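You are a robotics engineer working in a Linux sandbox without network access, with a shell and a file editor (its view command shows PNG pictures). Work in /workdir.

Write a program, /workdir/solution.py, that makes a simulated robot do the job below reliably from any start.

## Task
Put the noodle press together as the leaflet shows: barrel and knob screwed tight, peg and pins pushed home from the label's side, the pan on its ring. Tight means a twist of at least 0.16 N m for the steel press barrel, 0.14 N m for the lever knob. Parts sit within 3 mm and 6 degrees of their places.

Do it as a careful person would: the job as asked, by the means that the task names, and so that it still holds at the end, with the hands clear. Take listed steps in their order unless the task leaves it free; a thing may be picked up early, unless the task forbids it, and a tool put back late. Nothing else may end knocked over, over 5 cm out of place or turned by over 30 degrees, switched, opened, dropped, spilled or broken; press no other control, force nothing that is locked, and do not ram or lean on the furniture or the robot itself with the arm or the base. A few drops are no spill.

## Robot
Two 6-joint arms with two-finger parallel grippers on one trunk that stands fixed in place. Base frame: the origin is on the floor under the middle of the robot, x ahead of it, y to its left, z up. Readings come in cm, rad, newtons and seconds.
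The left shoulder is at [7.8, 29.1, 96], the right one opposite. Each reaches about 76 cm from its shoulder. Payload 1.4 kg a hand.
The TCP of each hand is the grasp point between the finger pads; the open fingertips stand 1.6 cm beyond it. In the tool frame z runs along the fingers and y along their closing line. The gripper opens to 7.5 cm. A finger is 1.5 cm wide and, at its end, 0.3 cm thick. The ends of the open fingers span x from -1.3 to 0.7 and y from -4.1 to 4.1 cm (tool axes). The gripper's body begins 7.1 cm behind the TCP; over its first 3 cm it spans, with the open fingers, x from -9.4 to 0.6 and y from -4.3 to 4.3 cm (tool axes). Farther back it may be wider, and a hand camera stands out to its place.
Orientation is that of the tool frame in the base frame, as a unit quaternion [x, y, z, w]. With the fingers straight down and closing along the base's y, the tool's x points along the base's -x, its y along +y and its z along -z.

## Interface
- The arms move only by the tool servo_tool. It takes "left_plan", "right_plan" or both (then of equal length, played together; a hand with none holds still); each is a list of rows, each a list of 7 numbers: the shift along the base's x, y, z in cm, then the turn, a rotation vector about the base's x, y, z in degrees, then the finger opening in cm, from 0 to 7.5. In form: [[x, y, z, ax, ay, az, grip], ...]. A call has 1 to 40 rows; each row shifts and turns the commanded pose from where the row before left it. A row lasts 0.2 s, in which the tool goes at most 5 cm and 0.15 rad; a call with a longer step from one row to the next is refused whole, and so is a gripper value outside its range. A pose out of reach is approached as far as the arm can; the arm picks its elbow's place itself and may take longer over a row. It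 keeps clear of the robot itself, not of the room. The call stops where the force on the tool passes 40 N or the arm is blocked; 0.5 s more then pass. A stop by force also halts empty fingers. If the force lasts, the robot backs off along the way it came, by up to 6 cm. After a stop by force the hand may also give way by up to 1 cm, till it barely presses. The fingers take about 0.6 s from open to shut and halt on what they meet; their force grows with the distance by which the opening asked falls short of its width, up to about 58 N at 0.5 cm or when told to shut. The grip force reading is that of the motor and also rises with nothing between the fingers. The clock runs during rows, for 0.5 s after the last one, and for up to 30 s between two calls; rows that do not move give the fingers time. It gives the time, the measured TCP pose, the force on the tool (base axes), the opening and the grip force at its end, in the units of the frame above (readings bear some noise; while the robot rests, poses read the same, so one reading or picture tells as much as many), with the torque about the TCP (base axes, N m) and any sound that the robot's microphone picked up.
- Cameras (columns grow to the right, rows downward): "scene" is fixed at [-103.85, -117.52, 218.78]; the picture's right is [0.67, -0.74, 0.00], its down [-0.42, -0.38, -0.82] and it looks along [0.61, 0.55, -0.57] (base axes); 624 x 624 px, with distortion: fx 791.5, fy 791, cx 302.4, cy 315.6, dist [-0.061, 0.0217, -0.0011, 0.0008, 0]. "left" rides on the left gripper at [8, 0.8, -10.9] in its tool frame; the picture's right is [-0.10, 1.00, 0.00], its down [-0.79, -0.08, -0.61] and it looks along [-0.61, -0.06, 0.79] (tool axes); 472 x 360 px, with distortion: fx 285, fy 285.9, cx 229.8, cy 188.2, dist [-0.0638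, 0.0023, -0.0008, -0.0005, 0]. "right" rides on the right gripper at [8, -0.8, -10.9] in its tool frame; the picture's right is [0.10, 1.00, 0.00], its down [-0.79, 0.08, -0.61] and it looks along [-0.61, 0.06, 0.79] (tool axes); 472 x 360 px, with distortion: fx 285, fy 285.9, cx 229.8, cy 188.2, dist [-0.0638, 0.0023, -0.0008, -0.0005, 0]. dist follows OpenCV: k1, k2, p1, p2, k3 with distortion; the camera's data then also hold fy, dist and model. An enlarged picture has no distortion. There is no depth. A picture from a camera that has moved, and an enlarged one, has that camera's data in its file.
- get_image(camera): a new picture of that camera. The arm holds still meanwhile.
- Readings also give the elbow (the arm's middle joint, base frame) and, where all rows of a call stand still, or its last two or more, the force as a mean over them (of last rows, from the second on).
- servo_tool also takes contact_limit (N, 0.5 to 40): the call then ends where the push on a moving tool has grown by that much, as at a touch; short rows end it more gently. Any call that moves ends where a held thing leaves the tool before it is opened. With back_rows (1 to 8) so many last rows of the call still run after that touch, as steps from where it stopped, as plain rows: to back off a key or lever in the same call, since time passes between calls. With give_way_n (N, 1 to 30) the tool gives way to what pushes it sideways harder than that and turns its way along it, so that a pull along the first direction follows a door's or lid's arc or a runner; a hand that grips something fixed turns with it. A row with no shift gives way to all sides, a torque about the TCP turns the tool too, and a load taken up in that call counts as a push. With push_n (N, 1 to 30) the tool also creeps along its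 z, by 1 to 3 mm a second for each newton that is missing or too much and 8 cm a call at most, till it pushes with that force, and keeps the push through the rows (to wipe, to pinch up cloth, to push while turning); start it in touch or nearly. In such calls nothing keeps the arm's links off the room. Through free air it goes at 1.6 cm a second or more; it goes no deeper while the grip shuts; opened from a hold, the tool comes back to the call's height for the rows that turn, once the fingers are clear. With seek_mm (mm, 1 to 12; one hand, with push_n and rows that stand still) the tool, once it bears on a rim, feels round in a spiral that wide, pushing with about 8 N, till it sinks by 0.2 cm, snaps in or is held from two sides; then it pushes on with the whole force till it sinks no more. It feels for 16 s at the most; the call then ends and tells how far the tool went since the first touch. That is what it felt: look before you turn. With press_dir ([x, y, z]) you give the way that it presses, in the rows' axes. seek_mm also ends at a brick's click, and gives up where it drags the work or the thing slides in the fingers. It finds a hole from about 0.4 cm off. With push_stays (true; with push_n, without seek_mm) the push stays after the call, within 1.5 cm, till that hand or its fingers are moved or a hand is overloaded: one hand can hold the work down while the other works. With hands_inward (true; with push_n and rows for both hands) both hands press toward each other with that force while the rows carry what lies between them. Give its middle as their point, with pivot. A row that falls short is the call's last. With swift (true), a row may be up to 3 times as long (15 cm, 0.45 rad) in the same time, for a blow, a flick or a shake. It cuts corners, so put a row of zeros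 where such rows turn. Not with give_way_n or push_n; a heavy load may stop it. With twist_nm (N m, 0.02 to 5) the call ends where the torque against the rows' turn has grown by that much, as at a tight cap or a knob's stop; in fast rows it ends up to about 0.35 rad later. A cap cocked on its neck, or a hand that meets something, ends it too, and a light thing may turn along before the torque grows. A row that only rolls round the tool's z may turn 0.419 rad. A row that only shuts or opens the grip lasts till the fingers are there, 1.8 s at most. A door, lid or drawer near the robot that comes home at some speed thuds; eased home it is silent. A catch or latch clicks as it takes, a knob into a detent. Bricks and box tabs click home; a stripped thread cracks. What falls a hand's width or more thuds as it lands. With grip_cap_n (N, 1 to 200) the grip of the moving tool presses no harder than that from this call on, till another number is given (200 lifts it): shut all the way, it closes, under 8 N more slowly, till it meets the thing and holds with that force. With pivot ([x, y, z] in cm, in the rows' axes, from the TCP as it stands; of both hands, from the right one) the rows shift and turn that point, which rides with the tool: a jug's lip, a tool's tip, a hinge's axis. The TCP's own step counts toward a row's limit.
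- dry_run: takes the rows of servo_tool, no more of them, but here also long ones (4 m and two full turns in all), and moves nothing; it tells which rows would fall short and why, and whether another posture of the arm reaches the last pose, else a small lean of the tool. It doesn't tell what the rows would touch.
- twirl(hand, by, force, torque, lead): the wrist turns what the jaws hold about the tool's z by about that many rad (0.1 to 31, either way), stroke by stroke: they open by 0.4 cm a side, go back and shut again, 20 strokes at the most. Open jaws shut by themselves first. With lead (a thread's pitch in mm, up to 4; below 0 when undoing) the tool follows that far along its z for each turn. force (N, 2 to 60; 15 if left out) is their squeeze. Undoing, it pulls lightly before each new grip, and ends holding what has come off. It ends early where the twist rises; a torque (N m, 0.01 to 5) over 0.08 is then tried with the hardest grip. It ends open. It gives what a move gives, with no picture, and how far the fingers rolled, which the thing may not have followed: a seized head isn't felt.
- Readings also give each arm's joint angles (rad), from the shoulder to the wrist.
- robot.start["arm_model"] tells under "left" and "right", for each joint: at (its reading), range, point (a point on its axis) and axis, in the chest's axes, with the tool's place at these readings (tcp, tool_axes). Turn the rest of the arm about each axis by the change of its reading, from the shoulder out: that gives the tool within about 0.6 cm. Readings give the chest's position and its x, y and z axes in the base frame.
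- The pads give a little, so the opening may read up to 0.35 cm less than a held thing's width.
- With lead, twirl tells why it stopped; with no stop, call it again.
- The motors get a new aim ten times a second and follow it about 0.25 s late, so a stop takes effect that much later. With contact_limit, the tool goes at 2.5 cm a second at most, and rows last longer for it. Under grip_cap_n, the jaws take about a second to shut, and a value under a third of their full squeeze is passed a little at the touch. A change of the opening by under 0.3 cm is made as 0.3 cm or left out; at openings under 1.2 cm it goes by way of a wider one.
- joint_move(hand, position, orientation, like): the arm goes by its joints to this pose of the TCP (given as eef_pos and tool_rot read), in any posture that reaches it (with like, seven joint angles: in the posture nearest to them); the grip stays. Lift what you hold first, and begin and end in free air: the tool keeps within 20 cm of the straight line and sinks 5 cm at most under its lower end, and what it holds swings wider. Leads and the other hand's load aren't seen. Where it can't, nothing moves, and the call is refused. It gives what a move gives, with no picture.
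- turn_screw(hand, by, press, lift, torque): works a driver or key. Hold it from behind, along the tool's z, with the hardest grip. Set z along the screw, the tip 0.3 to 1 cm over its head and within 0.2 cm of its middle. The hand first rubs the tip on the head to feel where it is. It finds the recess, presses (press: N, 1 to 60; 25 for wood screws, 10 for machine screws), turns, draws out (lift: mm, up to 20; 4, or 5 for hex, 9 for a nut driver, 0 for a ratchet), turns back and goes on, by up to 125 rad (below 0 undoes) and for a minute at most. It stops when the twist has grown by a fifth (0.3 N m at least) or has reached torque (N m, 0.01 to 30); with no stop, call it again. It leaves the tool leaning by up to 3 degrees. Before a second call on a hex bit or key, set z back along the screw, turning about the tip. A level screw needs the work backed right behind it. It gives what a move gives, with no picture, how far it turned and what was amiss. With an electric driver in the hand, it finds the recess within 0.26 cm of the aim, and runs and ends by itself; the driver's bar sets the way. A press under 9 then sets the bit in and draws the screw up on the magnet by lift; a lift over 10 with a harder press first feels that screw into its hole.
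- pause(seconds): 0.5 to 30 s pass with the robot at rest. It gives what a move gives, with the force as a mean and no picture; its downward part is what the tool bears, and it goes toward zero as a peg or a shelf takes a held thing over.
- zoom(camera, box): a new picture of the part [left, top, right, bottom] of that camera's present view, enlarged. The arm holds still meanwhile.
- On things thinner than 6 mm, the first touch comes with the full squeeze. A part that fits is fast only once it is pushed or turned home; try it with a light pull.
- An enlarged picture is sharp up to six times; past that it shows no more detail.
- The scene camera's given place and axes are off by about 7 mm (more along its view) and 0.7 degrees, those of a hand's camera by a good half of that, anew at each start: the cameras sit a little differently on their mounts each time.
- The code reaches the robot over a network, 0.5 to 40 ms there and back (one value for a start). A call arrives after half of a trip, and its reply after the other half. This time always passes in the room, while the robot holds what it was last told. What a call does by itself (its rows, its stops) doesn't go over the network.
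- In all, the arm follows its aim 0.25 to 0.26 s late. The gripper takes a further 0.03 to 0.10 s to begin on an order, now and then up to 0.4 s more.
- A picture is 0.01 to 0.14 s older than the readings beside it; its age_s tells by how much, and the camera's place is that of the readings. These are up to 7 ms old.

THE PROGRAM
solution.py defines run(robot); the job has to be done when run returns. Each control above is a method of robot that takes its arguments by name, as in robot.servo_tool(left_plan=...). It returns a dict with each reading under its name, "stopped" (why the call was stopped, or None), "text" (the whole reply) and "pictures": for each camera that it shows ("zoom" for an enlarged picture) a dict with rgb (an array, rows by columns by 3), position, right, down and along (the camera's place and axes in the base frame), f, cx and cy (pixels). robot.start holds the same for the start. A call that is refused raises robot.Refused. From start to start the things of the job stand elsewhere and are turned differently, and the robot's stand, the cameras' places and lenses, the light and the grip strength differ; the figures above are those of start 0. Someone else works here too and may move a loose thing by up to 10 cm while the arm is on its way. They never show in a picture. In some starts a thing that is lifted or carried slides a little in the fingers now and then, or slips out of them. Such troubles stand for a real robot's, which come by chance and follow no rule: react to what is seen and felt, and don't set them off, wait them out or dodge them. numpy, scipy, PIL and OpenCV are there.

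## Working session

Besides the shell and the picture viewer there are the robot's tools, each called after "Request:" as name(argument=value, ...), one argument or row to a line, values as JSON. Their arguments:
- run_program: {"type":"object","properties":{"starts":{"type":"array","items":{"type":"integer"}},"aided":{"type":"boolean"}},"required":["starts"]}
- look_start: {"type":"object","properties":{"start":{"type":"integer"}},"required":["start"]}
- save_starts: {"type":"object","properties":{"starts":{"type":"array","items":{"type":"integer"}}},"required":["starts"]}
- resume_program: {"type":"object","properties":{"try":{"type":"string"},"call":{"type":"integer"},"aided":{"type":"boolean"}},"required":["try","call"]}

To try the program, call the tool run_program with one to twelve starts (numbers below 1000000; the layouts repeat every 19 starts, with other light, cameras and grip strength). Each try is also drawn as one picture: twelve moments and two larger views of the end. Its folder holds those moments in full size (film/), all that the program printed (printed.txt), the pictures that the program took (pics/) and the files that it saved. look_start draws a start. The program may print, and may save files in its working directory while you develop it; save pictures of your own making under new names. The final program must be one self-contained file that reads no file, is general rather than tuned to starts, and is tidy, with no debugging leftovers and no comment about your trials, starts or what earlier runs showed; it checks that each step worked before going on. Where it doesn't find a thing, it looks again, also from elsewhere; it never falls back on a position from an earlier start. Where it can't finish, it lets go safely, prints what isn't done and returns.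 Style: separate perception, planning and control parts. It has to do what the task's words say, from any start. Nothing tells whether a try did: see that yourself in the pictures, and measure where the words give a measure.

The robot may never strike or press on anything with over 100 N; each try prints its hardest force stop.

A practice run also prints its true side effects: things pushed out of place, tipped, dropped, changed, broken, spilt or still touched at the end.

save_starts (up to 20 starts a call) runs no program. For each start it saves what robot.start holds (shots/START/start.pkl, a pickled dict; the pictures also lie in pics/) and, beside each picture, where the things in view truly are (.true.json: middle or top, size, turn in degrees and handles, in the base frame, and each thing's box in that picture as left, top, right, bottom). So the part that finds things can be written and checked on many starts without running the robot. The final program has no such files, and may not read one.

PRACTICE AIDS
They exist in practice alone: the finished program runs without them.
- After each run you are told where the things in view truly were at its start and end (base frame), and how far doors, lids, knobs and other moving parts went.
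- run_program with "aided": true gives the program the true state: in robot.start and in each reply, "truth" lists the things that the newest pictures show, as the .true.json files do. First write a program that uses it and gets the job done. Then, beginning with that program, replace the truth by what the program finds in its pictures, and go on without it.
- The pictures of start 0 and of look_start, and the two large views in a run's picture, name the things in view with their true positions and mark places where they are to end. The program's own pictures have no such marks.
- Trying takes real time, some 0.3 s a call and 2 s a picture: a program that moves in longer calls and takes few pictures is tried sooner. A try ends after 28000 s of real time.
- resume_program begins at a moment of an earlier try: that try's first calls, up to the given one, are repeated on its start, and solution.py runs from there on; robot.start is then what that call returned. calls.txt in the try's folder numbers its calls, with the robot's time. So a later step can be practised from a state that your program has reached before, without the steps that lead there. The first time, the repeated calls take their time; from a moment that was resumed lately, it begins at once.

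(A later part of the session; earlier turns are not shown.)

```bash
cd /workdir && cat src/c2_finder.py src/d_room.py src/f_control.py
```

```text
# ======================================================================================
# Perception 2: finding things anywhere on the bench by their colour and outline
# ======================================================================================

CELL, CORNER, CELLS = 0.5, np.array([12.0, -64.0]), np.array([176, 312])
PAINTS = {"stand": ["brown"], "upright": ["brown"], "head": ["red"], "knob": ["red"], "barrel": ["steel"],
          "leaflet": ["grey"], "pin": ["red", "steel"], "pan": ["yellow", "steel"]}

# The directions in a part that can point down when it lies still, the usual one first.
DOWNS = {
    "die": [-Z, Z, Y],
    "barrel": [-Z, Z, (1, 0, 0.055)],
    "plunger": [-Z, X, Y, X + Y, X - Y, Z],
    "upright": [-Z, Y, X],
    "lever": [-Z, Y, -Y, (0.1, 0, 1), (-0.01, 0, 1)],
    "head": [-Z, X, Y],
    "knob": [-Z, X, (1, 0, -0.39), Z],
    "pan": [-Z, Z],
    "pin": [(0, 0.079, -1), -Y],
    "peg": [(0, 0.05, -1), -Y],
}
GROOVES = [turn(Z, angle) @ shift(x, -2.5, 1.6) for x in (-5, 0, 5) for angle in (0, np.pi)]
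PERIODS = {"die": 60, "barrel": 1, "knob": 1, "plunger": 180, "upright": 180, "head": 180, "rest": 180, "block": 180}


def rest_poses(kind):
    """The poses in which a thing lies on a top at z = 0."""
    poses = []
    for down in np.array(DOWNS.get(kind, [-Z]), float):
        axis = np.cross(down, -Z)
        pose = turn(axis / norm(axis) if norm(axis) else X, np.arccos(-down[2] / norm(down)))
        lowest = apply(pose, np.vstack(SHAPES[kind].hulls))[:, 2].min()
        poses.append(shift(0, 0, -lowest * (down[2] > -1 or down[1] != 0)) @ pose)
    return poses


def on_top(shift_spread, turn_spread, lean=0.1):
    """Spread of a thing that lies on the bench, about a level pivot."""
    return spread6((shift_spread, shift_spread, 0.02 + lean / 10), (lean, lean, turn_spread))


def stand_on_bench(body, pose, spread):
    pivot = shift(*apply(pose, body.shape.middle)[:2], BENCH)
    body.put(pivot, spread, inv(pivot) @ pose)


def colour_agreement(picture, body, others):
    """The shares of a body's visible silhouette that have its paint and the bench's, and its pixels."""
    mask = picture.silhouette(body.shape, picture.view_of(body))
    if mask.any():
        eye = picture.pose()[:3, 3]
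        mask &= picture.open_view([b for b in others if b is not body and
                                   norm(b.middle() - eye) - b.shape.radius < norm(body.middle() - eye)], 0)
    paints, count = picture.paints(), mask.sum()
    own = sum(paints[p][mask].sum() for p in set(PAINTS.get(body.kind, ["yellow"])))
    bare = np.maximum(paints["green"][mask] - 2.0 * paints["steel"][mask], 0).sum()
    return own / 255 / max(count, 1), bare / 255 / max(count, 1), count


class Finder:
    """Searches a set of pictures for things that the known bodies do not account for."""

    def __init__(self, pictures, known, allowed=True):
        self.pictures, self.known, self.allowed = pictures, list(known), allowed
        self.open = [p.open_view(known) for p in pictures]
        for picture, mask in zip(pictures, self.open):
            v, u = np.indices(mask.shape)
            rays = np.dstack([(np.dstack([u, v]) - picture.centre) / picture.focal, np.ones(mask.shape)])
            mask &= rays @ picture.pose()[2, :3] < -0.3 * norm(rays)

    def accept(self, body):
        self.known.append(body)
        for picture, mask in zip(self.pictures, self.open):
            mask &= ~picture.silhouette(body.shape, picture.view_of(body), 2)

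    def votes(self, paints, heights):
        """For cells at some heights over the bench: the share of views with each paint, and their number."""
        sums = np.zeros((len(heights), *CELLS, 4), np.float32)
        for picture, mask in zip(self.pictures, self.open):
            layers = np.dstack([picture.paints()[p] for p in (paints * 3)[:3]] + [np.full(mask.shape, 255, np.uint8)])
            layers *= mask[..., None]
            camera = picture.intrinsics() @ inv(picture.pose())[:3]
            for total, height in zip(sums, heights):
                cells = np.array([[0, CELL, CORNER[0]], [CELL, 0, CORNER[1]], [0, 0, BENCH + height], [0, 0, 1]])
                total += cv2.warpPerspective(layers, camera @ cells, tuple(int(n) for n in CELLS[::-1]),
                                             flags=cv2.INTER_LINEAR | cv2.WARP_INVERSE_MAP)
        views = sums[..., 3] / 255
        return {p: sums[..., i] / 255 / (views + 0.3) for i, p in enumerate(paints)}, views

    def bench(self):
        """The cells of the bench's top."""
        shares, views = self.votes(["green"], [0.0])
        green = ((shares["green"][0] > 0.45) & (views[0] > 0.9)).astype(np.uint8)
        _, labels, stats, _ = cv2.connectedComponentsWithStats(cv2.morphologyEx(green, cv2.MORPH_OPEN, np.ones((5, 5))))
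        large = 1 + np.flatnonzero(stats[1:, cv2.CC_STAT_AREA] > 0.15 * stats[1:, cv2.CC_STAT_AREA].max(initial=0))
        cells = cv2.findNonZero(np.isin(labels, large).astype(np.uint8))
        return green > 0 if cells is None else cv2.fillConvexPoly(green * 0, cv2.convexHull(cells), 1) > 0

    def candidates(self, kind, rest, count):
        """The poses, of a thing that lies in a given way, which the colours speak for most."""
        shape, random = SHAPES[kind], np.random.default_rng(0)
        rest = shift(*-apply(rest, shape.middle)[:2], 0) @ rest
        corners = apply(rest, np.vstack(shape.hulls))
        low, high = corners.min(0) - (2, 2, 0), np.minimum(corners.max(0) + (2, 2, 0), (99, 99, corners[:, 2].min() + 19))
        step = 0.5 if high[2] - low[2] < 3 else 1.0
        heights = np.arange(low[2] + step / 2 + 0.1, high[2], step)
        points = random.uniform(low, high, (8000, 3))
        level = random.integers(len(heights), size=len(points))
        points[:, 2] = heights[level]
        local = apply(inv(rest), points)
        depths = np.array([(local @ p[:, :3].T + p[:, 3]).max(-1) for p in shape.planes])
        paints = list(dict.fromkeys(PAINTS.get(kind, ["yellow"])))
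        shares, _ = self.votes(paints + ["green"], heights)
        groups = [(np.flatnonzero((depths[i::len(paints)] < -0.08).any(0))[:60],
                   1.5 * shares[p] if p == "steel" else shares[p] - 1.2 * shares["green"], 1 / (1 + i))
                  for i, p in enumerate(paints)]
        shell = np.flatnonzero(np.abs(depths.min(0) - 1.3) < 0.6)[:80]
        groups.append((shell, 0.5 * shares["green"] - shares[paints[0]], 0.4 + 0.4 * len(paints)))
        cells = np.argwhere((cv2.dilate(groups[0][1].max(0), np.ones((13, 13) if kind == "pin" else (5, 5))) > 0.3) & self.allowed)
        cells = cells[(cells % (2 if shape.radius > 14.5 else 1) == 0).all(1)]
        period = PERIODS.get(kind, 360) if abs(rest[2, 2]) > 0.9 else 360
        yaws = np.linspace(0, period * DEG, int(period * DEG * min(shape.radius, 12) / 0.7) + 1, endpoint=False)
        if kind == "leaflet":
            yaws = yaws[np.sin(yaws) < -0.8]
        scores = np.zeros((len(yaws), len(cells)), np.float32)
        for chosen, field, weight in groups:
            field = np.pad(field, ((0, 0), (60, 60), (60, 60)))
            starts, strides = (cells + 60) @ (field.shape[2], 1), np.array([field.shape[2], 1])
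            for score, yaw in zip(scores, yaws):
                offsets = np.round(apply(turn(Z, yaw), points[chosen])[:, :2] / CELL).astype(int) @ strides
                score += weight * field.ravel()[starts + (offsets + level[chosen] * field[0].size)[:, None]].mean(0)
        found = []
        while len(found) < count and scores.size and scores.max() > 0.05:
            k, i = np.unravel_index(scores.argmax(), scores.shape)
            found.append((float(scores[k, i]), on_bench(*(CORNER + CELL * cells[i]), yaws[k]) @ rest))
            alike = np.abs(wrap(yaws - yaws[k], period * DEG)) < 0.6
            scores[np.ix_(alike, norm(cells - cells[i]) * CELL < 1.5 + shape.radius / 4)] = 0
        return found

    def best_pictures(self, body, count):
        sizes = [(p.silhouette(body.shape, p.view_of(body)) & mask).sum() for p, mask in zip(self.pictures, self.open)]
        return [self.pictures[i] for i in np.argsort(sizes)[::-1][:count] if sizes[i] > 60]

    def find(self, kind, rests, count=4, lean=0.1):
        """The best-fitting body of a kind, or None, and how well it fits."""
        candidates = sorted((c for rest in rests for c in self.candidates(kind, rest, count)), key=lambda c: -c[0])
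        candidates = [c for c in candidates[:count + len(rests)] if c[0] > 0.6 * candidates[0][0] - 0.05]
        if kind in ("pin", "peg"):
            candidates += [(0.6, b.pose() @ groove) for b in self.known if b.kind == "rest" for groove in GROOVES]
        best, best_score = None, 0.0
        for colour, pose in candidates:
            body = Body(kind, np.eye(4), np.ones(6))
            angle = 18 if kind == "die" else np.clip(40 / body.shape.radius, 3, 8)
            stand_on_bench(body, pose, on_top(0.5 + body.shape.radius / 25, angle, lean))
            pictures = self.best_pictures(body, 5)
            quality, edges = fit(pictures, [body], self.known)[body]
            shares = np.array([colour_agreement(p, body, self.known) for p in pictures]).reshape(-1, 3)
            paint, green = shares[:, 2] @ shares[:, :2] / max(shares[:, 2].sum(), 1)
            score = quality + 0.4 * (paint - green) + 0.2 * colour
            if quality > 0.4 and edges > 30 and paint > 0.3 and score > best_score:
                best, best_score = body, score
        return best, best_score


# ======================================================================================
# Perception 3: what is believed about the bench
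# ======================================================================================

FIXTURES = ("rest", "block")


UNSEEN = (Shape().box(0, 100, -100, 100, 60, 95.5, edges=False).box(64, 100, -100, 100, 60, 103, edges=False)
          .box(74, 100, -100, 100, 60, 180, edges=False))
REACH_AREA = np.array([(x, y) for x in np.arange(15, 84, 1.0) for y in np.arange(-60, 86, 1.0)])


class Room:
    def __init__(self):
        self.bodies, self.seated, self.stand = [], {}, None
        self.obstacles = []
        self.bench = np.zeros((0, 2))
        self.off_bench = np.zeros((0, 2))

    def loose(self):
        return [b for b in self.bodies if b.carrier is None and b is not self.stand and b.kind not in FIXTURES]

    def solids(self, but=()):
        """Shapes, poses and extra berths of all that stands still."""
        found = list(self.obstacles)
        for body in self.bodies:
            if body not in but and (body.carrier is None or body.carrier is self.stand):
                free = body.carrier is None and body is not self.stand
                found.append((body.shape, body.pose(), free * (0.6 if body.kind == "upright" else 0.2)))
        return found


# ======================================================================================
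# Control
# ======================================================================================

STIFFNESS = np.array([80.0, 80.0, 80.0, 10.0, 10.0, 10.0])
DEAD_BAND = np.array([0.006, 0.020, 0.014, 0.016, 0.016, 0.011])
JOINT_SETS = np.array(list(itertools.product((0.0, 1.0), repeat=6)))[1:]


class Arm:
    """One arm's state. Each joint trails its aim by a bias and, either way, by its friction."""

    def __init__(self, hand, reply):
        self.hand, self.calibration = hand, Calibration(hand)
        self.bias, self.friction, self.heading = np.zeros(6), DEAD_BAND.copy(), np.zeros(6)
        self.grip, self.held, self.weight, self.aim = 7.5, None, 0.0, None
        self.tool_read = self.read = self.width = self.stance = None
        self.note(reply)
        self.camera = inv(forward(hand, self.read)) @ camera_pose(reply["pictures"][hand])

    def note(self, reply):
        hand = self.hand
        tool = frame(Rotation.from_quat(reply[hand + "_tool_rot"]).as_matrix(), reply[hand + "_eef_pos"])
        self.width, self.torque = reply[hand + "_grip_width"], np.array(reply[hand + "_torque"])
        self.force = np.array(reply.get(hand + "_mean force", reply[hand + "_contact_force"]))
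        read, trust = np.delete(reply[hand + "_joint angles"], 2), np.repeat([0.07, 1.0], 3)
        slopes = jacobian(hand, read) * trust[:, None]
        miss = pose_error(forward(hand, read), tool) * trust
        self.read, self.tool_read = read + np.linalg.solve(slopes.T @ slopes + 0.7 * np.eye(6), slopes.T @ miss), tool
        if self.aim is None:
            self.aim = self.read.copy()
        self.stance = Stance(self.calibration, self.read, self.strain(), self.width)

    def strain(self):
        return np.clip(2 * (self.aim - self.read - self.bias) / self.friction, -1, 1)

    def joints(self):
        return self.stance.joints()

    def tool(self):
        return self.calibration.forward(self.joints())

    def yield_to(self, q, force, torque=np.zeros(3), point=np.zeros(3)):
        """How far the aims have to lead for the tool to exert a force (N) and torque (N m)."""
        return jacobian(self.hand, q, point).T @ np.r_[np.asarray(force) / 100, torque] / STIFFNESS

    def lead(self, q):
        """What the aims need beyond friction to keep the arm at q with its load."""
        if self.held is None:
            return self.bias
        middle = apply(self.held.local(), self.held.shape.middle)
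        return self.bias + self.yield_to(q, self.weight * Z, point=middle)

    def aims_along(self, path):
        """Aims for a row of true joint angles; a joint that need not move keeps its aim."""
        aims, aim, reached = [], self.aim, self.joints()
        self.heading = np.zeros(6)
        for i, q in enumerate(path):
            ahead = path[min(i + 2, len(path) - 1)] - reached
            moves = (np.abs(ahead) > 0.0012) | (self.heading * (q - reached) > 0)
            self.heading = np.where(moves, np.sign(np.where(np.abs(q - reached) > 0.002, q - reached, ahead)), self.heading)
            wanted = self.calibration.read_joints(q, self.heading) + self.lead(q) + self.friction * self.heading
            aim, reached = np.where(moves, wanted, aim), np.where(moves, q, reached)
            aims.append(aim)
        return np.array(aims)

    def learn(self, before):
        """After a move through free air, correct bias and friction by how far the joints trail."""
        trail = self.aim - self.read - self.lead(self.joints()) - self.friction * self.heading
        stuck = np.abs(self.read - before) < 0.0015
        trail = np.clip(trail + 0.002 * stuck * self.heading, -0.02, 0.02) * np.abs(self.heading)
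        self.bias = np.clip(self.bias + 0.45 * trail, -3 * DEAD_BAND, 3 * DEAD_BAND)
        self.friction = np.clip(self.friction + 0.15 * trail * self.heading, 0.4 * DEAD_BAND, 2 * DEAD_BAND)

    def rest_aim(self):
        return self.read + self.lead(self.joints())


def rows_between(a, b, grip):
    step = pose_error(a, b)
    count = int(max(norm(step[:3]) / 4.8, norm(step[3:]) / 0.145)) + 1
    return [[*map(float, step[:3] / count), *map(float, step[3:] / count / DEG), float(grip)]] * count


def paced(hand, corners, speed):
    """Joint angles for each row along a path that slows down at its corners."""
    path = []
    for a, b in zip(corners, corners[1:]):
        tools = forward(hand, np.linspace(a, b, 9))
        steps = np.array([pose_error(s, t) for s, t in zip(tools, tools[1:])])
        rows = max(8 * norm(steps[:, :3]).max() / 4.0, 8 * norm(steps[:, 3:]).max() / 0.125, np.abs(b - a).max() / 0.12)
        count = int(rows / speed + 2.5)
        pace = np.minimum(np.minimum(np.arange(count), np.arange(count)[::-1]) + 1, 3)
        path += list(a + np.outer(np.cumsum(pace) / pace.sum(), b - a))


class Rig:
    """The robot: both arms and the cameras."""

    def __init__(self, robot):
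        self.robot = robot
        self.arms = {hand: Arm(hand, robot.start) for hand in HANDS}
        self.scene_mount = Unknown(spread6((0.8, 0.8, 1.5), 0.8))

    def other(self, arm):
        return self.arms[HANDS[1 - HANDS.index(arm.hand)]]

    def note(self, reply):
        for arm in self.arms.values():
            arm.note(reply)

    def as_picture(self, data, camera):
        stances = {hand: arm.stance for hand, arm in self.arms.items()}
        if camera == "scene":
            return Picture(data, camera, stances, self.scene_mount)
        arm = self.arms[camera]
        return Picture(data, camera, stances, arm.calibration.mount, forward(camera, arm.read))

    def picture(self, camera, box=None):
        if box is None:
            reply, name = self.robot.get_image(camera=camera), camera
        else:
            reply, name = self.robot.zoom(camera=camera, box=[int(v) for v in box]), "zoom"
        return self.as_picture(reply["pictures"][name], camera)

    def play(self, aims, rest=0):
        """Send rows of joint aims to one arm or both. A stop raises Stuck."""
        plans = {}
        for arm, joints in aims.items():
            joints = np.clip(np.vstack([arm.aim, joints]), JOINT_LOW + 0.005, JOINT_HIGH - 0.005)
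            tools, arm.aim = forward(arm.hand, joints), joints[-1]
            plans[arm] = [row for a, b in zip(tools, tools[1:]) for row in rows_between(a, b, arm.grip)]
        length = max(len(rows) for rows in plans.values()) + rest
        for arm, rows in plans.items():
            rows += [[0.0] * 6 + [float(arm.grip)]] * (length - len(rows))
        for i in range(0, length, 40):
            reply = self.robot.servo_tool(**{arm.hand + "_plan": rows[i:i + 40] for arm, rows in plans.items()})
            self.note(reply)
            if reply["stopped"]:
                for arm in plans:
                    arm.aim = arm.read.copy()
                raise Stuck(str(reply["stopped"]))

    def follow(self, paths, free=True):
        """Move along rows of true joint angles; free says that nothing is being touched."""
        before = {arm: arm.read for arm in paths}
        self.play({arm: arm.aims_along(path) for arm, path in paths.items()}, rest=int(free))
        for arm in paths if free else ():
            arm.learn(before[arm])

    def travel(self, arm, corners):
        self.follow({arm: paced(arm.hand, corners, 0.75 if arm.held else 1.0)})

    def line(self, arm, targets, pace=1.2):
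        """True joint angles along straight lines of the tool, at most pace cm a row."""
        tools = [arm.tool()]
        for target in targets:
            step = pose_error(tools[-1], target)
            count = int(max(norm(step[:3]), 15 * norm(step[3:])) / pace + 1.5)
            t = np.arange(1, count + 1) / count
            tools += [blend(tools[-1], target, share) for share in 0.6 * t + 0.2 * (1 - np.cos(np.pi * t))]
        path = arm.calibration.inverse(np.array(tools[1:]))
        if np.isnan(path).any():
            raise Stuck("out of the %s arm's reach" % arm.hand)
        return path

    def glide(self, arm, *targets, pace=1.2, free=True):
        self.follow({arm: self.line(arm, targets, pace)}, free)

    def settle(self, arm, target, point=np.zeros(3), within=0.1, angle=1.0, axis=Z, along=0.15, tries=8):
        """Bring a point on the tool to its target by nudging the joints that help most."""
        scale = np.eye(6) / np.repeat([within, angle * DEG], 3)
        scale[:3, :3] += np.outer(axis, axis) * (1 / along - 1 / within)
        for attempt in range(tries + 1):
            miss = scale @ pose_error(arm.tool(), target, point)
            if norm(miss) < 1 + 0.07 * attempt or attempt == tries:
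                return norm(miss)
            slopes = scale @ jacobian(arm.hand, arm.joints(), point) * JOINT_SETS[:, None]
            steps = np.linalg.pinv(slopes) @ miss
            jerks = (0.0025 + 0.0015 * (steps * arm.strain() <= 0)) * JOINT_SETS
            expected = norm(miss - (slopes @ steps[..., None])[..., 0]) ** 2 + ((slopes * jerks[:, None]) ** 2).sum((1, 2))
            expected += 3 * (np.abs(steps) < 0.0015).sum(1, where=JOINT_SETS > 0)
            goal = arm.joints() + steps[expected.argmin()]
            self.follow({arm: np.linspace(arm.joints(), goal, 2 + int(np.abs(steps[expected.argmin()]).max() / 0.03))[1:]})

    def urge(self, arm, target):
        """Lead the aims on by as much as the arm lags behind a target that something holds it back from."""
        lag = self.line(arm, [target], pace=0.5) - arm.joints()
        self.play({arm: arm.aim + lag}, rest=1)

    def set_grip(self, arm, width):
        arm.grip = width
        self.play({arm: [arm.aim]})
        if width > 0 and abs(arm.width - width) > 0.4:
            self.play({arm: [arm.aim]}, rest=2)

    def relax(self, *arms):
        """Take the aims back to where the arms are, so that they press on nothing."""
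        self.play({arm: np.linspace(arm.aim, arm.rest_aim(), 3 + int(np.abs(arm.aim - arm.read).max() / 0.05))[1:]
                   for arm in arms})
```

```bash
cd /workdir && sed -n 1,290p src/e_plan.py
```

```text
# ======================================================================================
# Planning 1: clearance and paths
# ======================================================================================

TRUNK = (Shape().box(-12, 17, -46, 46, 76, 86, edges=False).box(-8, 5, -6, 6, 60, 150, edges=False)
         .box(0, 12.5, 24, 36, 85, 97, edges=False).box(0, 12.5, -36, -24, 85, 97, edges=False)
         .box(-9, 12, -13, 13, 142, 162, edges=False))
FINE, FREE = 0.1, 2.0
ROOM = 0.07


class Stuck(Exception):
    """A step that did not work out."""


class Space:
    """The clearance of one arm, and of what it carries, from everything else."""

    def __init__(self, arm, solids, other, width, load=None):
        self.hand, self.calibration, self.other = arm.hand, arm.calibration, other
        self.solids = [(shape, inv(pose), apply(pose, shape.middle), pad) for shape, pose, pad in solids]
        self.riding = hand_balls(width)
        self.riding[-len(HAND_BALLS):, 3] += 0.4
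        self.outer = len(self.riding) - 2
        if load is not None:
            self.riding = np.vstack([self.riding, np.c_[load, np.zeros(len(load))]])

    def joints(self, tools):
        return self.calibration.inverse(tools)

    def room(self, q):
        return joint_room(q - self.calibration.offsets.value)

    def gaps(self, q, bench=True):
        """The least gap for each set of joint angles; gaps over 4 cm count as 4."""
        flat = np.reshape(q, (-1, 6))
        gaps = [self._gaps(flat[i:i + 400], bench) for i in range(0, len(flat), 400)]
        return np.concatenate(gaps + [np.zeros(0)]).reshape(np.shape(q)[:-1])

    def _gaps(self, q, bench):
        centres, radii = self.calibration.balls(q, self.riding)
        riders = len(self.riding)
        own = norm(centres[:, self.outer:riders, None] - centres[:, None, riders + 3:]) - radii[riders + 3:]
        least = np.minimum((own - radii[self.outer:riders, None]).min((1, 2)) + 1.0, 4.0)
        centres, radii = centres[:, :-3], radii[:-3] + 0.8 * (np.arange(len(radii) - 3) >= riders)
        gaps = centres[..., 2] - radii - BENCH if bench else np.full(centres.shape[:2], 4.0)
        squares = (centres ** 2).sum(-1)
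        for shape, back, middle, pad in self.solids:
            near = squares - 2 * centres @ middle + middle @ middle < (shape.radius + radii + pad + 4) ** 2
            if near.any():
                found = shape.distance(apply(back, centres[near])) - radii[np.nonzero(near)[1]] - pad
                gaps[near] = np.minimum(gaps[near], found)
        if self.other is not None:
            balls, sizes = self.other
            apart = np.sqrt(np.maximum(squares[..., None] - 2 * centres @ balls.T + (balls ** 2).sum(1), 0))
            gaps = np.minimum(gaps, (apart - sizes).min(-1) - radii - 0.6)
        return np.minimum(gaps.min(1), least)


def straight(a, b, step=0.035):
    return np.linspace(a, b, 2 + int(np.abs(b - a).max() / step))


def find_path(space, start, goal, margin=FREE, tries=500):
    """Corner points of a free path in joint space: two trees grow till they meet."""
    ends = np.array([start, goal])
    end_gaps, end_room = space.gaps(ends) - 0.15, np.minimum(space.room(ends), 0.03) - 1e-6

    def free_part(a, b):
        q = straight(a, b)
        away = np.abs(q[:, None] - ends).max(-1)
        need = np.minimum((end_gaps + 7 * np.maximum(away - 0.04, 0)).min(1), margin)
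        bad = (space.gaps(q) < need) | (space.room(q) < end_room.min())
        return q[:bad.argmax()] if bad.any() else q

    def is_free(a, b):
        return len(free_part(a, b)) == len(straight(a, b))

    if not end_gaps[1] > 0:
        raise Stuck("no room for the %s arm" % space.hand)
    if is_free(start, goal):
        return [start, goal]
    random = np.random.default_rng(1)
    trees = [[[start]], [[goal]]]
    for tree, end in zip(trees, ends):
        tool = space.calibration.forward(end)
        for way in (Z, -tool[:3, 2], (Z - tool[:3, 2]) / 2):
            branch = [end]
            for q in space.joints(np.array([moved(tool, d * way) for d in (3, 6, 10, 14, 18)])):
                if np.isnan(q).any() or not is_free(branch[-1], q):
                    break
                branch = branch + [q]
                tree.append(branch)
    for i in range(tries):
        near, far = (tree[random.integers(len(tree))][-1] for tree in trees[::1 - 2 * (i % 2)])
        target = near + random.uniform(-0.2, 0.6) * (far - near)
        target = target + (0, -0.2, -0.1, 0.1, 0, 0) + random.normal(size=6) * (0.08 + 0.08 * (i // 2 % 7))
        target = np.clip(target, JOINT_LOW + 0.15, JOINT_HIGH - 0.15)
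        for tree in trees[::1 - 2 * (i % 2)]:
            branch = min(tree, key=lambda b: norm(b[-1] - target))
            part = free_part(branch[-1], target)
            if len(part) < 3:
                break
            target = part[-1]
            tree.append(branch + [target])
        if norm(trees[0][-1][-1] - trees[1][-1][-1]) < 1e-9:
            path = trees[0][-1] + trees[1][-1][-2::-1]
            for _ in range(2):
                dense = [start] + [q for a, b in zip(path, path[1:]) for q in np.linspace(a, b, 4)[1:]]
                path, at = [start], 0
                while at < len(dense) - 1:
                    at = next((k for k in range(len(dense) - 1, at + 1, -1) if is_free(dense[at], dense[k])), at + 1)
                    path.append(dense[at])
            return path
    raise Stuck("no free path for the %s arm" % space.hand)


def moved(tools, vectors):
    """Poses shifted in the base frame."""
    tools = tools.copy()
    tools[..., :3, 3] += vectors
    return tools


def backed(tools, distance):
    return moved(tools, -distance * tools[..., :3, 2])


def way_costs(space, ways, bench=True):
    """Costs of ways (n x k tool poses); infinite where one is out of reach or not clear."""
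    q = space.joints(ways)
    room = space.room(q).min(1)
    good = (room > ROOM) & (np.abs(np.diff(np.nan_to_num(q), axis=1)).max((1, 2), initial=0) < 0.9)
    costs = np.full(len(ways), np.inf)
    gaps = space.gaps(q[good], False).min(1, initial=4.0)
    if bench:
        lowest = (hand_balls(2.0)[:, :3] @ ways[good][..., 2, :3, None])[..., 0] - hand_balls(2.0)[:, 3]
        sides = np.abs(ways[good][..., 2, 1:2]) * (space.riding[0, 1] - hand_balls(2.0)[0, 1])
        gaps[((lowest - sides).min(2) + ways[good][..., 2, 3]).min(1, initial=np.inf) < BENCH + FINE] = 0
    costs[good] = np.where(gaps > FINE, 0.5 / (np.maximum(gaps, 0) + 0.4) + 0.15 / np.minimum(room[good], 0.4), np.inf)
    return costs


# ======================================================================================
# Planning 2: grasps, and the ways of the parts into the press (in the stand's frame)
# ======================================================================================

def around(count):
    return [np.array([np.cos(a), np.sin(a), 0.0]) for a in np.arange(count) * np.pi / count]


def rim_holds():
    return [(5.05 * side * u + 3.2 * Z, u, 0.3, 9.0, 3.0) for u in around(6) for side in (1, -1)]


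# Holds: the point between the pads, the closing line, the width there, how far the fingers
# may reach below that point, and a cost.
HOLDS = {
    "stand": [((-9.5, 0, 17.0), Y, 1.8, 9.0, 0.0), ((-9.72, 0, 16.6), X, 3.55, 9.0, 1.5)],
    "die": [((0, 0, z), u, 4.8, dip, cost) for u in around(6)[1::2] for z, dip, cost in ((1.4, 0.4, 0.5), (0.9, 0.6, 0.0))],
    "barrel": [((0, 0, 3.5), u, 4.58, 9.0, 0.0) for u in around(12)],
    "plunger": [((0, 0, 9.0), Y, 3.5, 9.0, 0.0)] + [((0, 0, z), u, 3.5, 9.0, 0.5) for u in around(8) for z in (4.0, 6.0)],
    "upright": [((0, 0, 16.0), Y, 1.6, 0.9, 0.3), ((0, 0, 14.0), Y, 1.6, 9.0, 0.0), ((0, 0, 10.0), Y, 1.6, 9.0, 0.2),
                ((0, 0, 13.6), X, 4.0, 9.0, 0.3), ((0, 0, 10.0), X, 4.0, 9.0, 0.5)],
    "lever": [((x, 0, 1.4), Y, 1.8, 1.0, cost) for x, cost in ((-1.2, 0.0), (-3.3, 0.2), (-5.0, 0.7), (4.0, 1.0))],
    "head": [((0, 0, 1.0), X, 4.2, 0.7, 0.0)] + [((0, y, 1.0), X, 4.2, 0.7, 0.6) for y in (-2.0, 2.0)],
    "knob": [((0, 0, 2.4), u, 3.2, 9.0, 0.0) for u in around(12)],
    "pan": [((0, y, 3.3), X, 1.4, 1.0, cost) for y, cost in ((-7.0, 0.0), (-8.5, 0.3), (-10.0, 0.8))] + rim_holds(),
    "pin": [((0, -1.0, 0), X, 1.6, 0.55, 0.0)],
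    "peg": [((0, -0.9, 0), X, 1.6, 0.55, 0.0)],
}


class Grasps:
    """All grasps of a kind of part: tool poses in its frame, widths, openings and costs."""

    def __init__(self, kind, down=-Z, step=10):
        found = []
        for (point, closing, width, dip, cost), tilt, side in itertools.product(
                HOLDS[kind], np.arange(-180, 180, step) * DEG, (1, -1)):
            z = turn(closing, tilt)[:3, :3] @ -Z
            axes = np.array([np.cross(side * closing, z), side * closing, z]).T
            low = down @ axes
            if low[2] > -0.1 and abs(low[1]) < 0.2:
                middle, corner = np.array([0, 0, 0.4]), np.array([0.8 * np.clip(3 * low[0], -1, 1), 0, 1.6])
                excess = 0.8 * abs(low[0]) + 1.2 * low[2] - dip
                contact = middle + (corner - middle) * max(excess, 0) / max((corner - middle) @ low, 0.1)
                found.append((frame(axes, point - axes @ contact), width, cost + 0.5 * (1 - low[2])))
        poses, widths, costs = (np.array(a) for a in zip(*found))
        clear = np.ones(len(poses), bool)
        for width in set(widths):
            balls = hand_balls(width)[-len(HAND_BALLS) if width < 1 else 0:]
            for back in (0, 1.5, 3):
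                centres = balls[:, :3] - back * Z
                centres = centres @ np.swapaxes(poses[:, :3, :3], 1, 2) + poses[:, None, :3, 3]
                clear &= (widths != width) | ((SHAPES[kind].distance(centres) - balls[:, 3]).min(1) > -0.2)
        self.poses, self.widths, self.costs = poses[clear], widths[clear], costs[clear]


def opening(width):
    return min(width + 2.2, 7.5)


def turns(axis, count):
    return np.array([turn(axis, 2 * np.pi * i / count) for i in range(count)])


SYMMETRY = {"die": turns(Z, 6), "barrel": turns(Z, 24), "knob": turns(Z, 24), "plunger": turns(Z, 2),
            "upright": turns(Z, 2), "head": turns(Z, 2), "pin": turns(Y, 12), "peg": turns(Y, 12),
            "lever": turns(Z, 1), "pan": turns(Z, 1)}


class Step:
    """A part's way into the press: it waits at the first pose and ends at the last."""

    def __init__(self, name, kind, seat, entry, guides=(), aside=(0, 0, 0)):
        self.name, self.kind, self.guides = name, kind, guides
        self.seat = shift(*seat)
        self.entry = np.array(entry, float)
        self.inward = -self.entry / norm(self.entry)
        self.way = np.array([moved(self.seat, offset) for offset in
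                             (self.entry - 2.2 * self.inward + aside, self.entry, self.entry / 2, 0.0)])

    def liking(self, grasps, widths):
        """Extra costs of grasps for this step."""
        if self.kind in ("barrel", "knob"):
            return np.where(grasps[:, 2, 2] < -0.999, 0.0, np.inf)
        return np.where(widths < 1, np.inf, 0.0)


STEPS = [
    Step("die", "die", (4, 0, 10.6), (0, 0, 0.8)),
    Step("barrel", "barrel", (4, 0, 12.9), (0, 0, 0.2), ["die"]),
    Step("plunger", "plunger", (4, 0, 10.9), (0, 0, 6.4), ["barrel"]),
    Step("first upright", "upright", (-9.5, 1.8, 8.4), (0, 0, 3.0), aside=(0, 1.8, -0.7)),
    Step("second upright", "upright", (-9.5, -1.8, 8.4), (0, 0, 3.0), aside=(0, -1.8, -0.7)),
    Step("peg", "peg", (-9.5, -4.0, 9.9), (0, -8.55, 0)),
    Step("lever", "lever", (3.25, 0, 18.4), (0, 0, 7.0), ["first upright", "second upright", "plunger"]),
    Step("pivot pin", "pin", (-9.5, -2.6, 19.7), (0, -5.6, 0), ["second upright"]),
    Step("fork pin", "pin", (4.0, -1.75, 19.7), (0, -5.6, 0), ["plunger"]),
    Step("head block", "head", (-9.5, 0, 23.4), (0, 0, 2.0), ["first upright", "second upright"]),
    Step("knob", "knob", (15.7, 0, 20.8), (0, 0, 0.2), ["lever"]),
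    Step("pan", "pan", (4, 0, 1.9), (0, -11.0, 0)),
]


# ======================================================================================
# Planning 3: views, transfers and the moving of the stand
# ======================================================================================

WORK_POSE = np.array([42.0, 24.0, -160 * DEG])
PARKED = np.array([-0.95, 0.0, 1.65, 1.3, 1.57, 0.0])
TIP = {"pin": (0, 5.6, 0), "peg": (0, 8.55, 0), "lever": (-12.75, 0, 0)}


def bench_ways(tools):
    """Tool poses of a pick from the bench: waiting, nearing, gripping, lifted."""
    return np.stack([backed(tools, 5.5), backed(tools, 2.5), tools, moved(tools, 3.5 * Z)], -3)


def lying_pose(kind):
    """How a part lies when it is put on the bench, with the bench's top at z = 0."""
    if kind in ("pin", "peg"):
        return shift(0, 0, 0.8) @ turn(X, -np.arctan(0.4 / (TIP[kind][1] - 0.55)))
    return np.eye(4)


def basis(first, hint):
    first = first / norm(first)[:, None]
    second = np.cross(first, hint)
    second /= norm(second)[:, None]
    return np.stack([first, second, np.cross(first, second)], -1)


def footprint_gaps(places, points):
    """Distances from points to the stand's base for rows of (x, y, yaw)."""
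    d = points[None, :, :2] - places[:, None, :2]
    c, s = np.cos(places[:, 2:]), np.sin(places[:, 2:])
    local = np.stack([d[..., 0] * c + d[..., 1] * s, d[..., 1] * c - d[..., 0] * s], -1)
    return norm(np.maximum(np.abs(local) - (15, 7.5), 0))


def place_of(pose):
    return np.r_[pose[:2, 3], yaw_of(pose)]


def bench_poses(places):
    poses = np.tile(np.eye(4), (len(places), 1, 1))
```

```bash
cd /workdir && sed -n 290,570p src/e_plan.py
```

```text
    poses = np.tile(np.eye(4), (len(places), 1, 1))
    c, s = np.cos(places[:, 2]), np.sin(places[:, 2])
    poses[:, 0, 0], poses[:, 0, 1], poses[:, 1, 0], poses[:, 1, 1] = c, -s, s, c
    poses[:, :2, 3], poses[:, 2, 3] = places[:, :2], BENCH
    return poses


class Transfer:
    """Which arm takes a part and how; spot is set where it only goes to another place on the bench."""

    def __init__(self, body, arm, grasp, width, cost, spot=None):
        self.body, self.arm, self.grasp, self.width, self.cost, self.spot = body, arm, grasp, width, cost, spot


class Planner:
    def __init__(self, room, arms):
        self.room, self.arms = room, arms
        self.random = np.random.default_rng(0)
        self.known_grasps = {}

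    def space(self, arm, width, but=(), other=None, load=False):
        """The other arm is taken to be at the given joint angles; if there are none, parked."""
        partner = self.arms[HANDS[1 - HANDS.index(arm.hand)]]
        riding = hand_balls(partner.width)
        if partner.held:
            skin = apply(partner.held.local(), partner.held.shape.skin)
            riding = np.vstack([riding, np.c_[skin, np.full(len(skin), 0.5)]])
        centres, radii = partner.calibration.balls(np.reshape(PARKED if other is None else other, (-1, 6)), riding)
        balls = centres.reshape(-1, 3), np.tile(radii, len(centres))
        carried = apply(arm.held.local(), arm.held.shape.skin) if load and arm.held else None
        return Space(arm, self.room.solids(but) + [(TRUNK, np.eye(4), 0.0)], balls, width, carried)

    def path(self, arm, goal, other):
        space = self.space(arm, max(arm.width, arm.grip), other=other, load=True)
        try:
            return find_path(space, arm.joints(), goal, tries=120)
        except Stuck:
            return find_path(space, arm.joints(), goal, margin=1.2)

    def view(self, arm, points, distances=(15, 30), shun=(), but=(), other=None, lowest=12, roam=False):
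        """Joint angles from which the arm's camera sees the points, across the shunned directions."""
        n, target = 8000, points.mean(0)
        rise, side = self.random.uniform(lowest, 80, n) * DEG, self.random.uniform(0, 2 * np.pi, n)
        out = np.c_[np.cos(rise) * np.cos(side), np.cos(rise) * np.sin(side), np.sin(rise)]
        distance = self.random.uniform(*distances, n)
        bearing = self.random.uniform((-0.25, -0.36, 1), (0.25, -0.2, 1), (n, 3))
        cameras = np.tile(np.eye(4), (n, 1, 1))
        cameras[:, :3, :3] = basis(-out, self.random.normal(size=(n, 3))) @ np.swapaxes(basis(bearing, X), 1, 2)
        cameras[:, :3, 3] = target + distance[:, None] * out
        space = self.space(arm, arm.width, other=other)
        q = space.joints(cameras @ inv(arm.camera))
        costs = distance / 30 + 0.25 * np.abs(q - arm.joints()).max(1) + sum(1.5 * (out @ u) ** 2 for u in shun)
        if roam:
            costs -= 0.6 * np.minimum(np.abs(q - arm.joints())[:, 3:], 1.3).sum(1)
        order = np.flatnonzero(space.room(q) > 0.1)
        order = order[np.argsort(costs[order])][:500]
        order = order[space.gaps(q[order]) > FREE + 0.4][:40]
        solids = [(b.shape, b.pose()) for b in self.room.bodies if b not in but and not isinstance(b.carrier, Arm)]
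        for i in order:
            costs[i] += 3 * hidden_from(cameras[i, :3, 3], points, solids, [space.other]).mean()
        if not len(order):
            raise Stuck("no view for the %s camera" % arm.hand)
        return q[order[costs[order].argmin()]]

    def survey(self, arm, points, count):
        """Joint angles of views that together show points on the bench from several sides."""
        space = self.space(arm, 0)
        q = self.random.uniform((-0.7, -0.6, 0.6, -1.3, 0.6, -1.7), (1.2, 1.0, 2.3, 1.4, 2.5, 1.7), (40000, 6))
        cameras = arm.calibration.forward(q) @ arm.camera
        q = q[(cameras[:, 2, 2] < -0.6) & (cameras[:, 2, 3] > BENCH + 24) & (cameras[:, 2, 3] < BENCH + 52)][:2500]
        q = q[space.gaps(q) > FREE + 0.4][:700]
        cameras = arm.calibration.forward(q) @ arm.camera
        rays = points - cameras[:, None, :3, 3]
        ranges = norm(rays)
        rays /= ranges[..., None]
        u, v, w = np.moveaxis(rays @ cameras[:, :3, :3], -1, 0)
        worth = (np.abs(u) < 0.74 * w) & (v > -0.58 * w) & (v < 0.3 * w) & (np.abs(u) > 0.7 * (v + 0.16 * w))
        worth = worth * np.clip(45 / ranges, 0, 1) ** 2 * np.clip(-2.5 * rays[..., 2] - 0.9, 0, 1)
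        chosen, novelty = [], np.ones(worth.shape)
        for _ in range(count):
            i = (worth * novelty).sum(1).argmax()
            novelty *= 1 - worth[i] * (0.45 + 0.55 * np.exp(-norm(rays - rays[i]) ** 2 / 0.15))
            chosen.append(q[i])
        tour = [arm.joints()]
        while chosen:
            tour.append(chosen.pop(int(norm(np.array(chosen) - tour[-1]).argmin())))
        return tour[1:]

    def grasps(self, kind, pose):
        down = np.round(-pose[2, :3] * 4) / 4
        key = (kind, *down)
        if key not in self.known_grasps:
            self.known_grasps[key] = Grasps(kind, -Z if down[2] < -0.9 else -pose[2, :3])
        return self.known_grasps[key]

    def costs(self, arm, ways, widths, but=(), snug=False):
        """Costs of ways for open fingers; snug fingers are open by just enough to let go."""
        costs = np.full(len(ways), np.inf)
        for width in set(widths):
            space = self.space(arm, width + 0.7 if snug else opening(width), but)
            costs[widths == width] = way_costs(space, ways[widths == width])
        return costs

    def pick_costs(self, arm, body, pose, grasps):
        return grasps.costs + self.costs(arm, bench_ways(pose @ grasps.poses), grasps.widths, [body])

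    def seat_costs(self, arm, step, body, poses, widths, stand):
        """Costs of taking a part into the press, for each grasp and each of the part's like turns."""
        held = (SYMMETRY[step.kind][None] @ poses[:, None]).reshape(-1, 4, 4)
        ways = (stand @ step.way)[None] @ held[:, None]
        ways = np.concatenate([ways, backed(ways[:, -1:], 3.5)], 1)
        costs = self.costs(arm, ways, np.repeat(widths, len(SYMMETRY[step.kind])), [body], snug=True)
        return costs.reshape(len(poses), -1)

    def direct(self, body, step):
        """The best way to take a part from where it lies straight into the press, or None."""
        best, grasps = None, self.grasps(body.kind, body.pose())
        for arm in self.arms.values():
            costs = self.pick_costs(arm, body, body.pose(), grasps) + step.liking(grasps.poses, grasps.widths)
            few = np.argsort(costs)[:min(np.isfinite(costs).sum(), 1200 // len(SYMMETRY[step.kind]))]
            if len(few):
                costs = costs[few] + self.seat_costs(arm, step, body, grasps.poses[few], grasps.widths[few],
                                                     self.room.stand.pose()).min(1)
                i = few[costs.argmin()]
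                if costs.min() < (best.cost if best else np.inf):
                    best = Transfer(body, arm, grasps.poses[i], grasps.widths[i], costs.min())
        return best

    def blockers(self, body):
        """The loose parts that lie in the way of the best grasp of a part."""
        grasps = self.grasps(body.kind, body.pose())
        near = [b for b in self.room.loose() if b is not body and norm(b.middle() - body.middle()) < 18 + b.shape.radius]
        ways, options = bench_ways(body.pose() @ grasps.poses), []
        for arm in self.arms.values():
            costs = grasps.costs + self.costs(arm, ways, grasps.widths, [body] + near)
            few = np.argsort(costs)[:min(np.isfinite(costs).sum(), 60)]
            hits = {b: np.isinf(self.costs(arm, ways[few], grasps.widths[few], [body] + [o for o in near if o is not b]))
                    for b in near}
            for k, i in enumerate(few):
                blocking = [b for b in near if hits[b][k]]
                options.append((costs[i] + 3 * len(blocking), blocking))
        return min(options, key=lambda o: o[0], default=(0, []))[1]

    def spots(self, body, keep_out, shunned):
        """Free poses for a part on the bench, and a cost for each."""
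        count = {"barrel": 1, "knob": 1, "die": 2, "pan": 16, "lever": 16, "pin": 16, "peg": 16}.get(body.kind, 8)
        period = {"die": np.pi / 3, "plunger": np.pi, "upright": np.pi, "head": np.pi}.get(body.kind, 2 * np.pi)
        grid = self.room.bench[self.random.permutation(len(self.room.bench))[:3000 // max(count, 4)]]
        places = np.array([(*xy, k * period / count) for xy in grid for k in range(count)])
        poses = bench_poses(places) @ lying_pose(body.kind) @ shift(*-body.shape.middle[:2], 0)
        skin = body.shape.skin[np.unique(np.round(body.shape.skin[:, :2] / 1.5), axis=0, return_index=True)[1]]
        points = skin @ np.swapaxes(poses[:, :3, :3], 1, 2) + poses[:, None, :3, 3]
        taken = [apply(pose, shape.skin)[:, :2] for shape, pose, _ in self.room.solids([body])]
        gaps = cKDTree(np.vstack(taken + [self.room.off_bench])).query(points[..., :2], distance_upper_bound=8)[0].min(1)
        good = np.flatnonzero(gaps > 2.8)
        room = footprint_gaps(keep_out, points[good].reshape(-1, 3)).min(0).reshape(len(good), -1).min(1, initial=9)
        for other in shunned:
            room[norm(points[good, :, :2] - other.middle()[:2]).min(1, initial=99) < 12] = 0
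        good, room = good[room > 3.0], room[room > 3.0]
        return poses[good], 3 / np.minimum(gaps[good], 8) + 3 / room

    def relay(self, body, step, keep_out, shunned=()):
        """The best way to put a part down elsewhere, so that it can go into the press from there."""
        spots, spot_costs = self.spots(body, keep_out, shunned)

        def prospects(arm, grasps, costs):
            few = np.argsort(costs)[:min(np.isfinite(costs).sum(), 40)]
            space = self.space(arm, 0)
            room = space.room(space.joints(bench_ways(spots[:, None] @ grasps.poses[few])[..., (0, 2, 3), :, :])).min(-1)
            return few, costs[few], np.where(room > ROOM, costs[few] + 0.15 / np.clip(room, ROOM, 0.4), np.inf)

        def checked(arms, grasps, spot):
            options = []
            for arm, (few, costs, rough) in arms.items():
                top = np.argsort(rough[spot])[:min(np.isfinite(rough[spot]).sum(), 8)]
                ways = bench_ways(spots[spot] @ grasps.poses[few[top]])
                found = costs[top] + self.costs(arm, ways, grasps.widths[few[top]], [body])
                options += [(cost, arm, i) for cost, i in zip(found, few[top])]
            return min(options, key=lambda o: o[0], default=(np.inf, None, None))

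        now, later = self.grasps(body.kind, body.pose()), self.grasps(body.kind, np.eye(4))
        puts = {arm: prospects(arm, now, self.pick_costs(arm, body, body.pose(), now)) for arm in self.arms.values()}
        takes = {arm: prospects(arm, later, self.work_costs(arm, step)) for arm in self.arms.values()}
        put, take = (np.min([p[2].min(1, initial=np.inf) for p in side.values()], 0) for side in (puts, takes))
        idle = 30 + norm(spots[:, :2, 3] - (38, 10)) / 4
        rough, best = spot_costs + put + np.minimum(take, idle), None
        for spot in np.argsort(rough)[:min(np.isfinite(rough).sum(), 60)]:
            if best and best.cost < rough[spot] + 0.4:
                break
            cost, arm, i = checked(puts, now, spot)
            cost += spot_costs[spot] + min(checked(takes, later, spot)[0], idle[spot])
            if cost < (best.cost if best else np.inf):
                best = Transfer(body, arm, now.poses[i], now.widths[i], cost, spots[spot])
        return best

    def work_costs(self, arm, step):
        """What each grasp costs at the press, as that will stand when the step's turn comes."""
        stand = self.room.stand.pose()
        if norm(place_of(stand)[:2] - WORK_POSE[:2]) > 4 or abs(wrap(yaw_of(stand) - WORK_POSE[2])) > 0.2:
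            stand = on_bench(*WORK_POSE)
        press = Room()
        earlier = [(s.kind, stand @ s.seat) for s in STEPS[:STEPS.index(step)]]
        press.obstacles = [(SHAPES[kind], pose, 0.0) for kind, pose in [("stand", stand)] + earlier]
        grasps = self.grasps(step.kind, np.eye(4))
        costs = grasps.costs + step.liking(grasps.poses, grasps.widths)
        few = np.flatnonzero(np.isfinite(costs))
        costs[few] += Planner(press, self.arms).seat_costs(arm, step, None, grasps.poses[few], grasps.widths[few],
                                                           stand).min(1)
        return costs

    def strokes(self, places, first_only=False):
        """Split a route of the stand into stretches, each within reach of one grasp."""
        grasps = self.grasps("stand", np.eye(4))
        usable = np.flatnonzero(grasps.poses[:, 2, 2] < -0.6)
        tools = bench_poses(places)[:, None] @ grasps.poses[usable]
        options = []
        for arm in self.arms.values():
            space = self.space(arm, 0)
            q = space.joints(tools)
            fits = space.room(q) > 0.13
            ends = fits & (space.room(space.joints(backed(tools, 5.5))) > ROOM)
            options += [(arm, i, fits[:, k], ends[:, k]) for k, i in enumerate(usable) if ends[:, k].any()]
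        strokes, at = [], 0
        while at < len(places) - 1:
            reach = []
            for arm, i, fits, ends in options:
                run = np.flatnonzero(np.cumprod(fits[at:]) * ends[at:] * ends[at])
                if len(run) and run[-1] > 0:
                    reach.append((run[-1] - 6 * grasps.costs[i], at + run[-1], arm, i))
            for _, end, arm, i in sorted(reach, key=lambda r: -r[0]):
                way = bench_poses(places[at:end + 1]) @ grasps.poses[i]
                way = np.concatenate([backed(way[:1], 5.5), way, backed(way[-1:], 5.5)])
                space = self.space(arm, opening(grasps.widths[i]), [self.room.stand] + self.room.loose() * (not first_only))
                if space.gaps(space.joints(way)).min() > 0.8:
                    strokes.append((Transfer(self.room.stand, arm, grasps.poses[i], grasps.widths[i], 0), places[at:end + 1]))
                    break
            else:
                return None
            at = len(places) if first_only else end
        return strokes

    def stand_route(self):
        """The cheapest route of the stand to its working pose, and the parts that lie in its way."""
        start = place_of(self.room.stand.pose())
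        fixed = np.vstack([apply(pose, shape.skin)[:, :2] for shape, pose, _ in self.room.obstacles]
                          + [apply(b.pose(), b.shape.skin)[:, :2] for b in self.room.bodies if b.kind in FIXTURES]
                          + [self.room.off_bench])
        fixed = fixed[norm(fixed - (46, 22)) < 38]
        fixed = fixed[np.unique(np.round(fixed / 1.5), axis=0, return_index=True)[1]]
        parts = {b: apply(b.pose(), b.shape.skin[::3]) for b in self.room.loose()}
        berth = min(2.0, footprint_gaps(start[None], fixed).min(initial=9) - 0.3)
        swing = wrap(WORK_POSE[2] - start[2])
        routes = []
        for _ in range(400):
            end = np.r_[WORK_POSE[:2], start[2] + (swing if self.random.random() < 0.8 else swing - np.sign(swing) * 2 * np.pi)]
            shares = np.sort(self.random.uniform(-0.3, 1.3, (2, 3)).clip(0, 1), 0)
            aside = np.r_[self.random.normal(size=2) * self.random.uniform(0, 7), 0]
            corners = np.vstack([start, start + shares * (end - start) + aside, end])
            lengths = norm(np.diff(corners, axis=0) * (1, 1, 15))
            places = np.vstack([start] + [np.linspace(a, b, 2 + int(n / 1.5))[1:]
                                          for a, b, n in zip(corners, corners[1:], lengths)])
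            if footprint_gaps(places, fixed).min(initial=9) > berth:
                gaps = {b: footprint_gaps(places, points).min(1) for b, points in parts.items()}
                blocking = [b for b, g in gaps.items() if g.min() < min(2.5 + (b.kind == "upright"), g[0] - 0.2)]
                routes.append((len(blocking) + lengths.sum() / 25, places, blocking))
        best = None
        for cost, places, blocking in sorted(routes, key=lambda r: r[0])[:40]:
            if best is None or cost + 0.7 < best[0]:
                strokes = self.strokes(places)
                if strokes and (best is None or cost + 0.7 * len(strokes) < best[0]):
                    best = cost + 0.7 * len(strokes), places, blocking
        if best is None:
            raise Stuck("no route for the stand")
        return best[1:]
```

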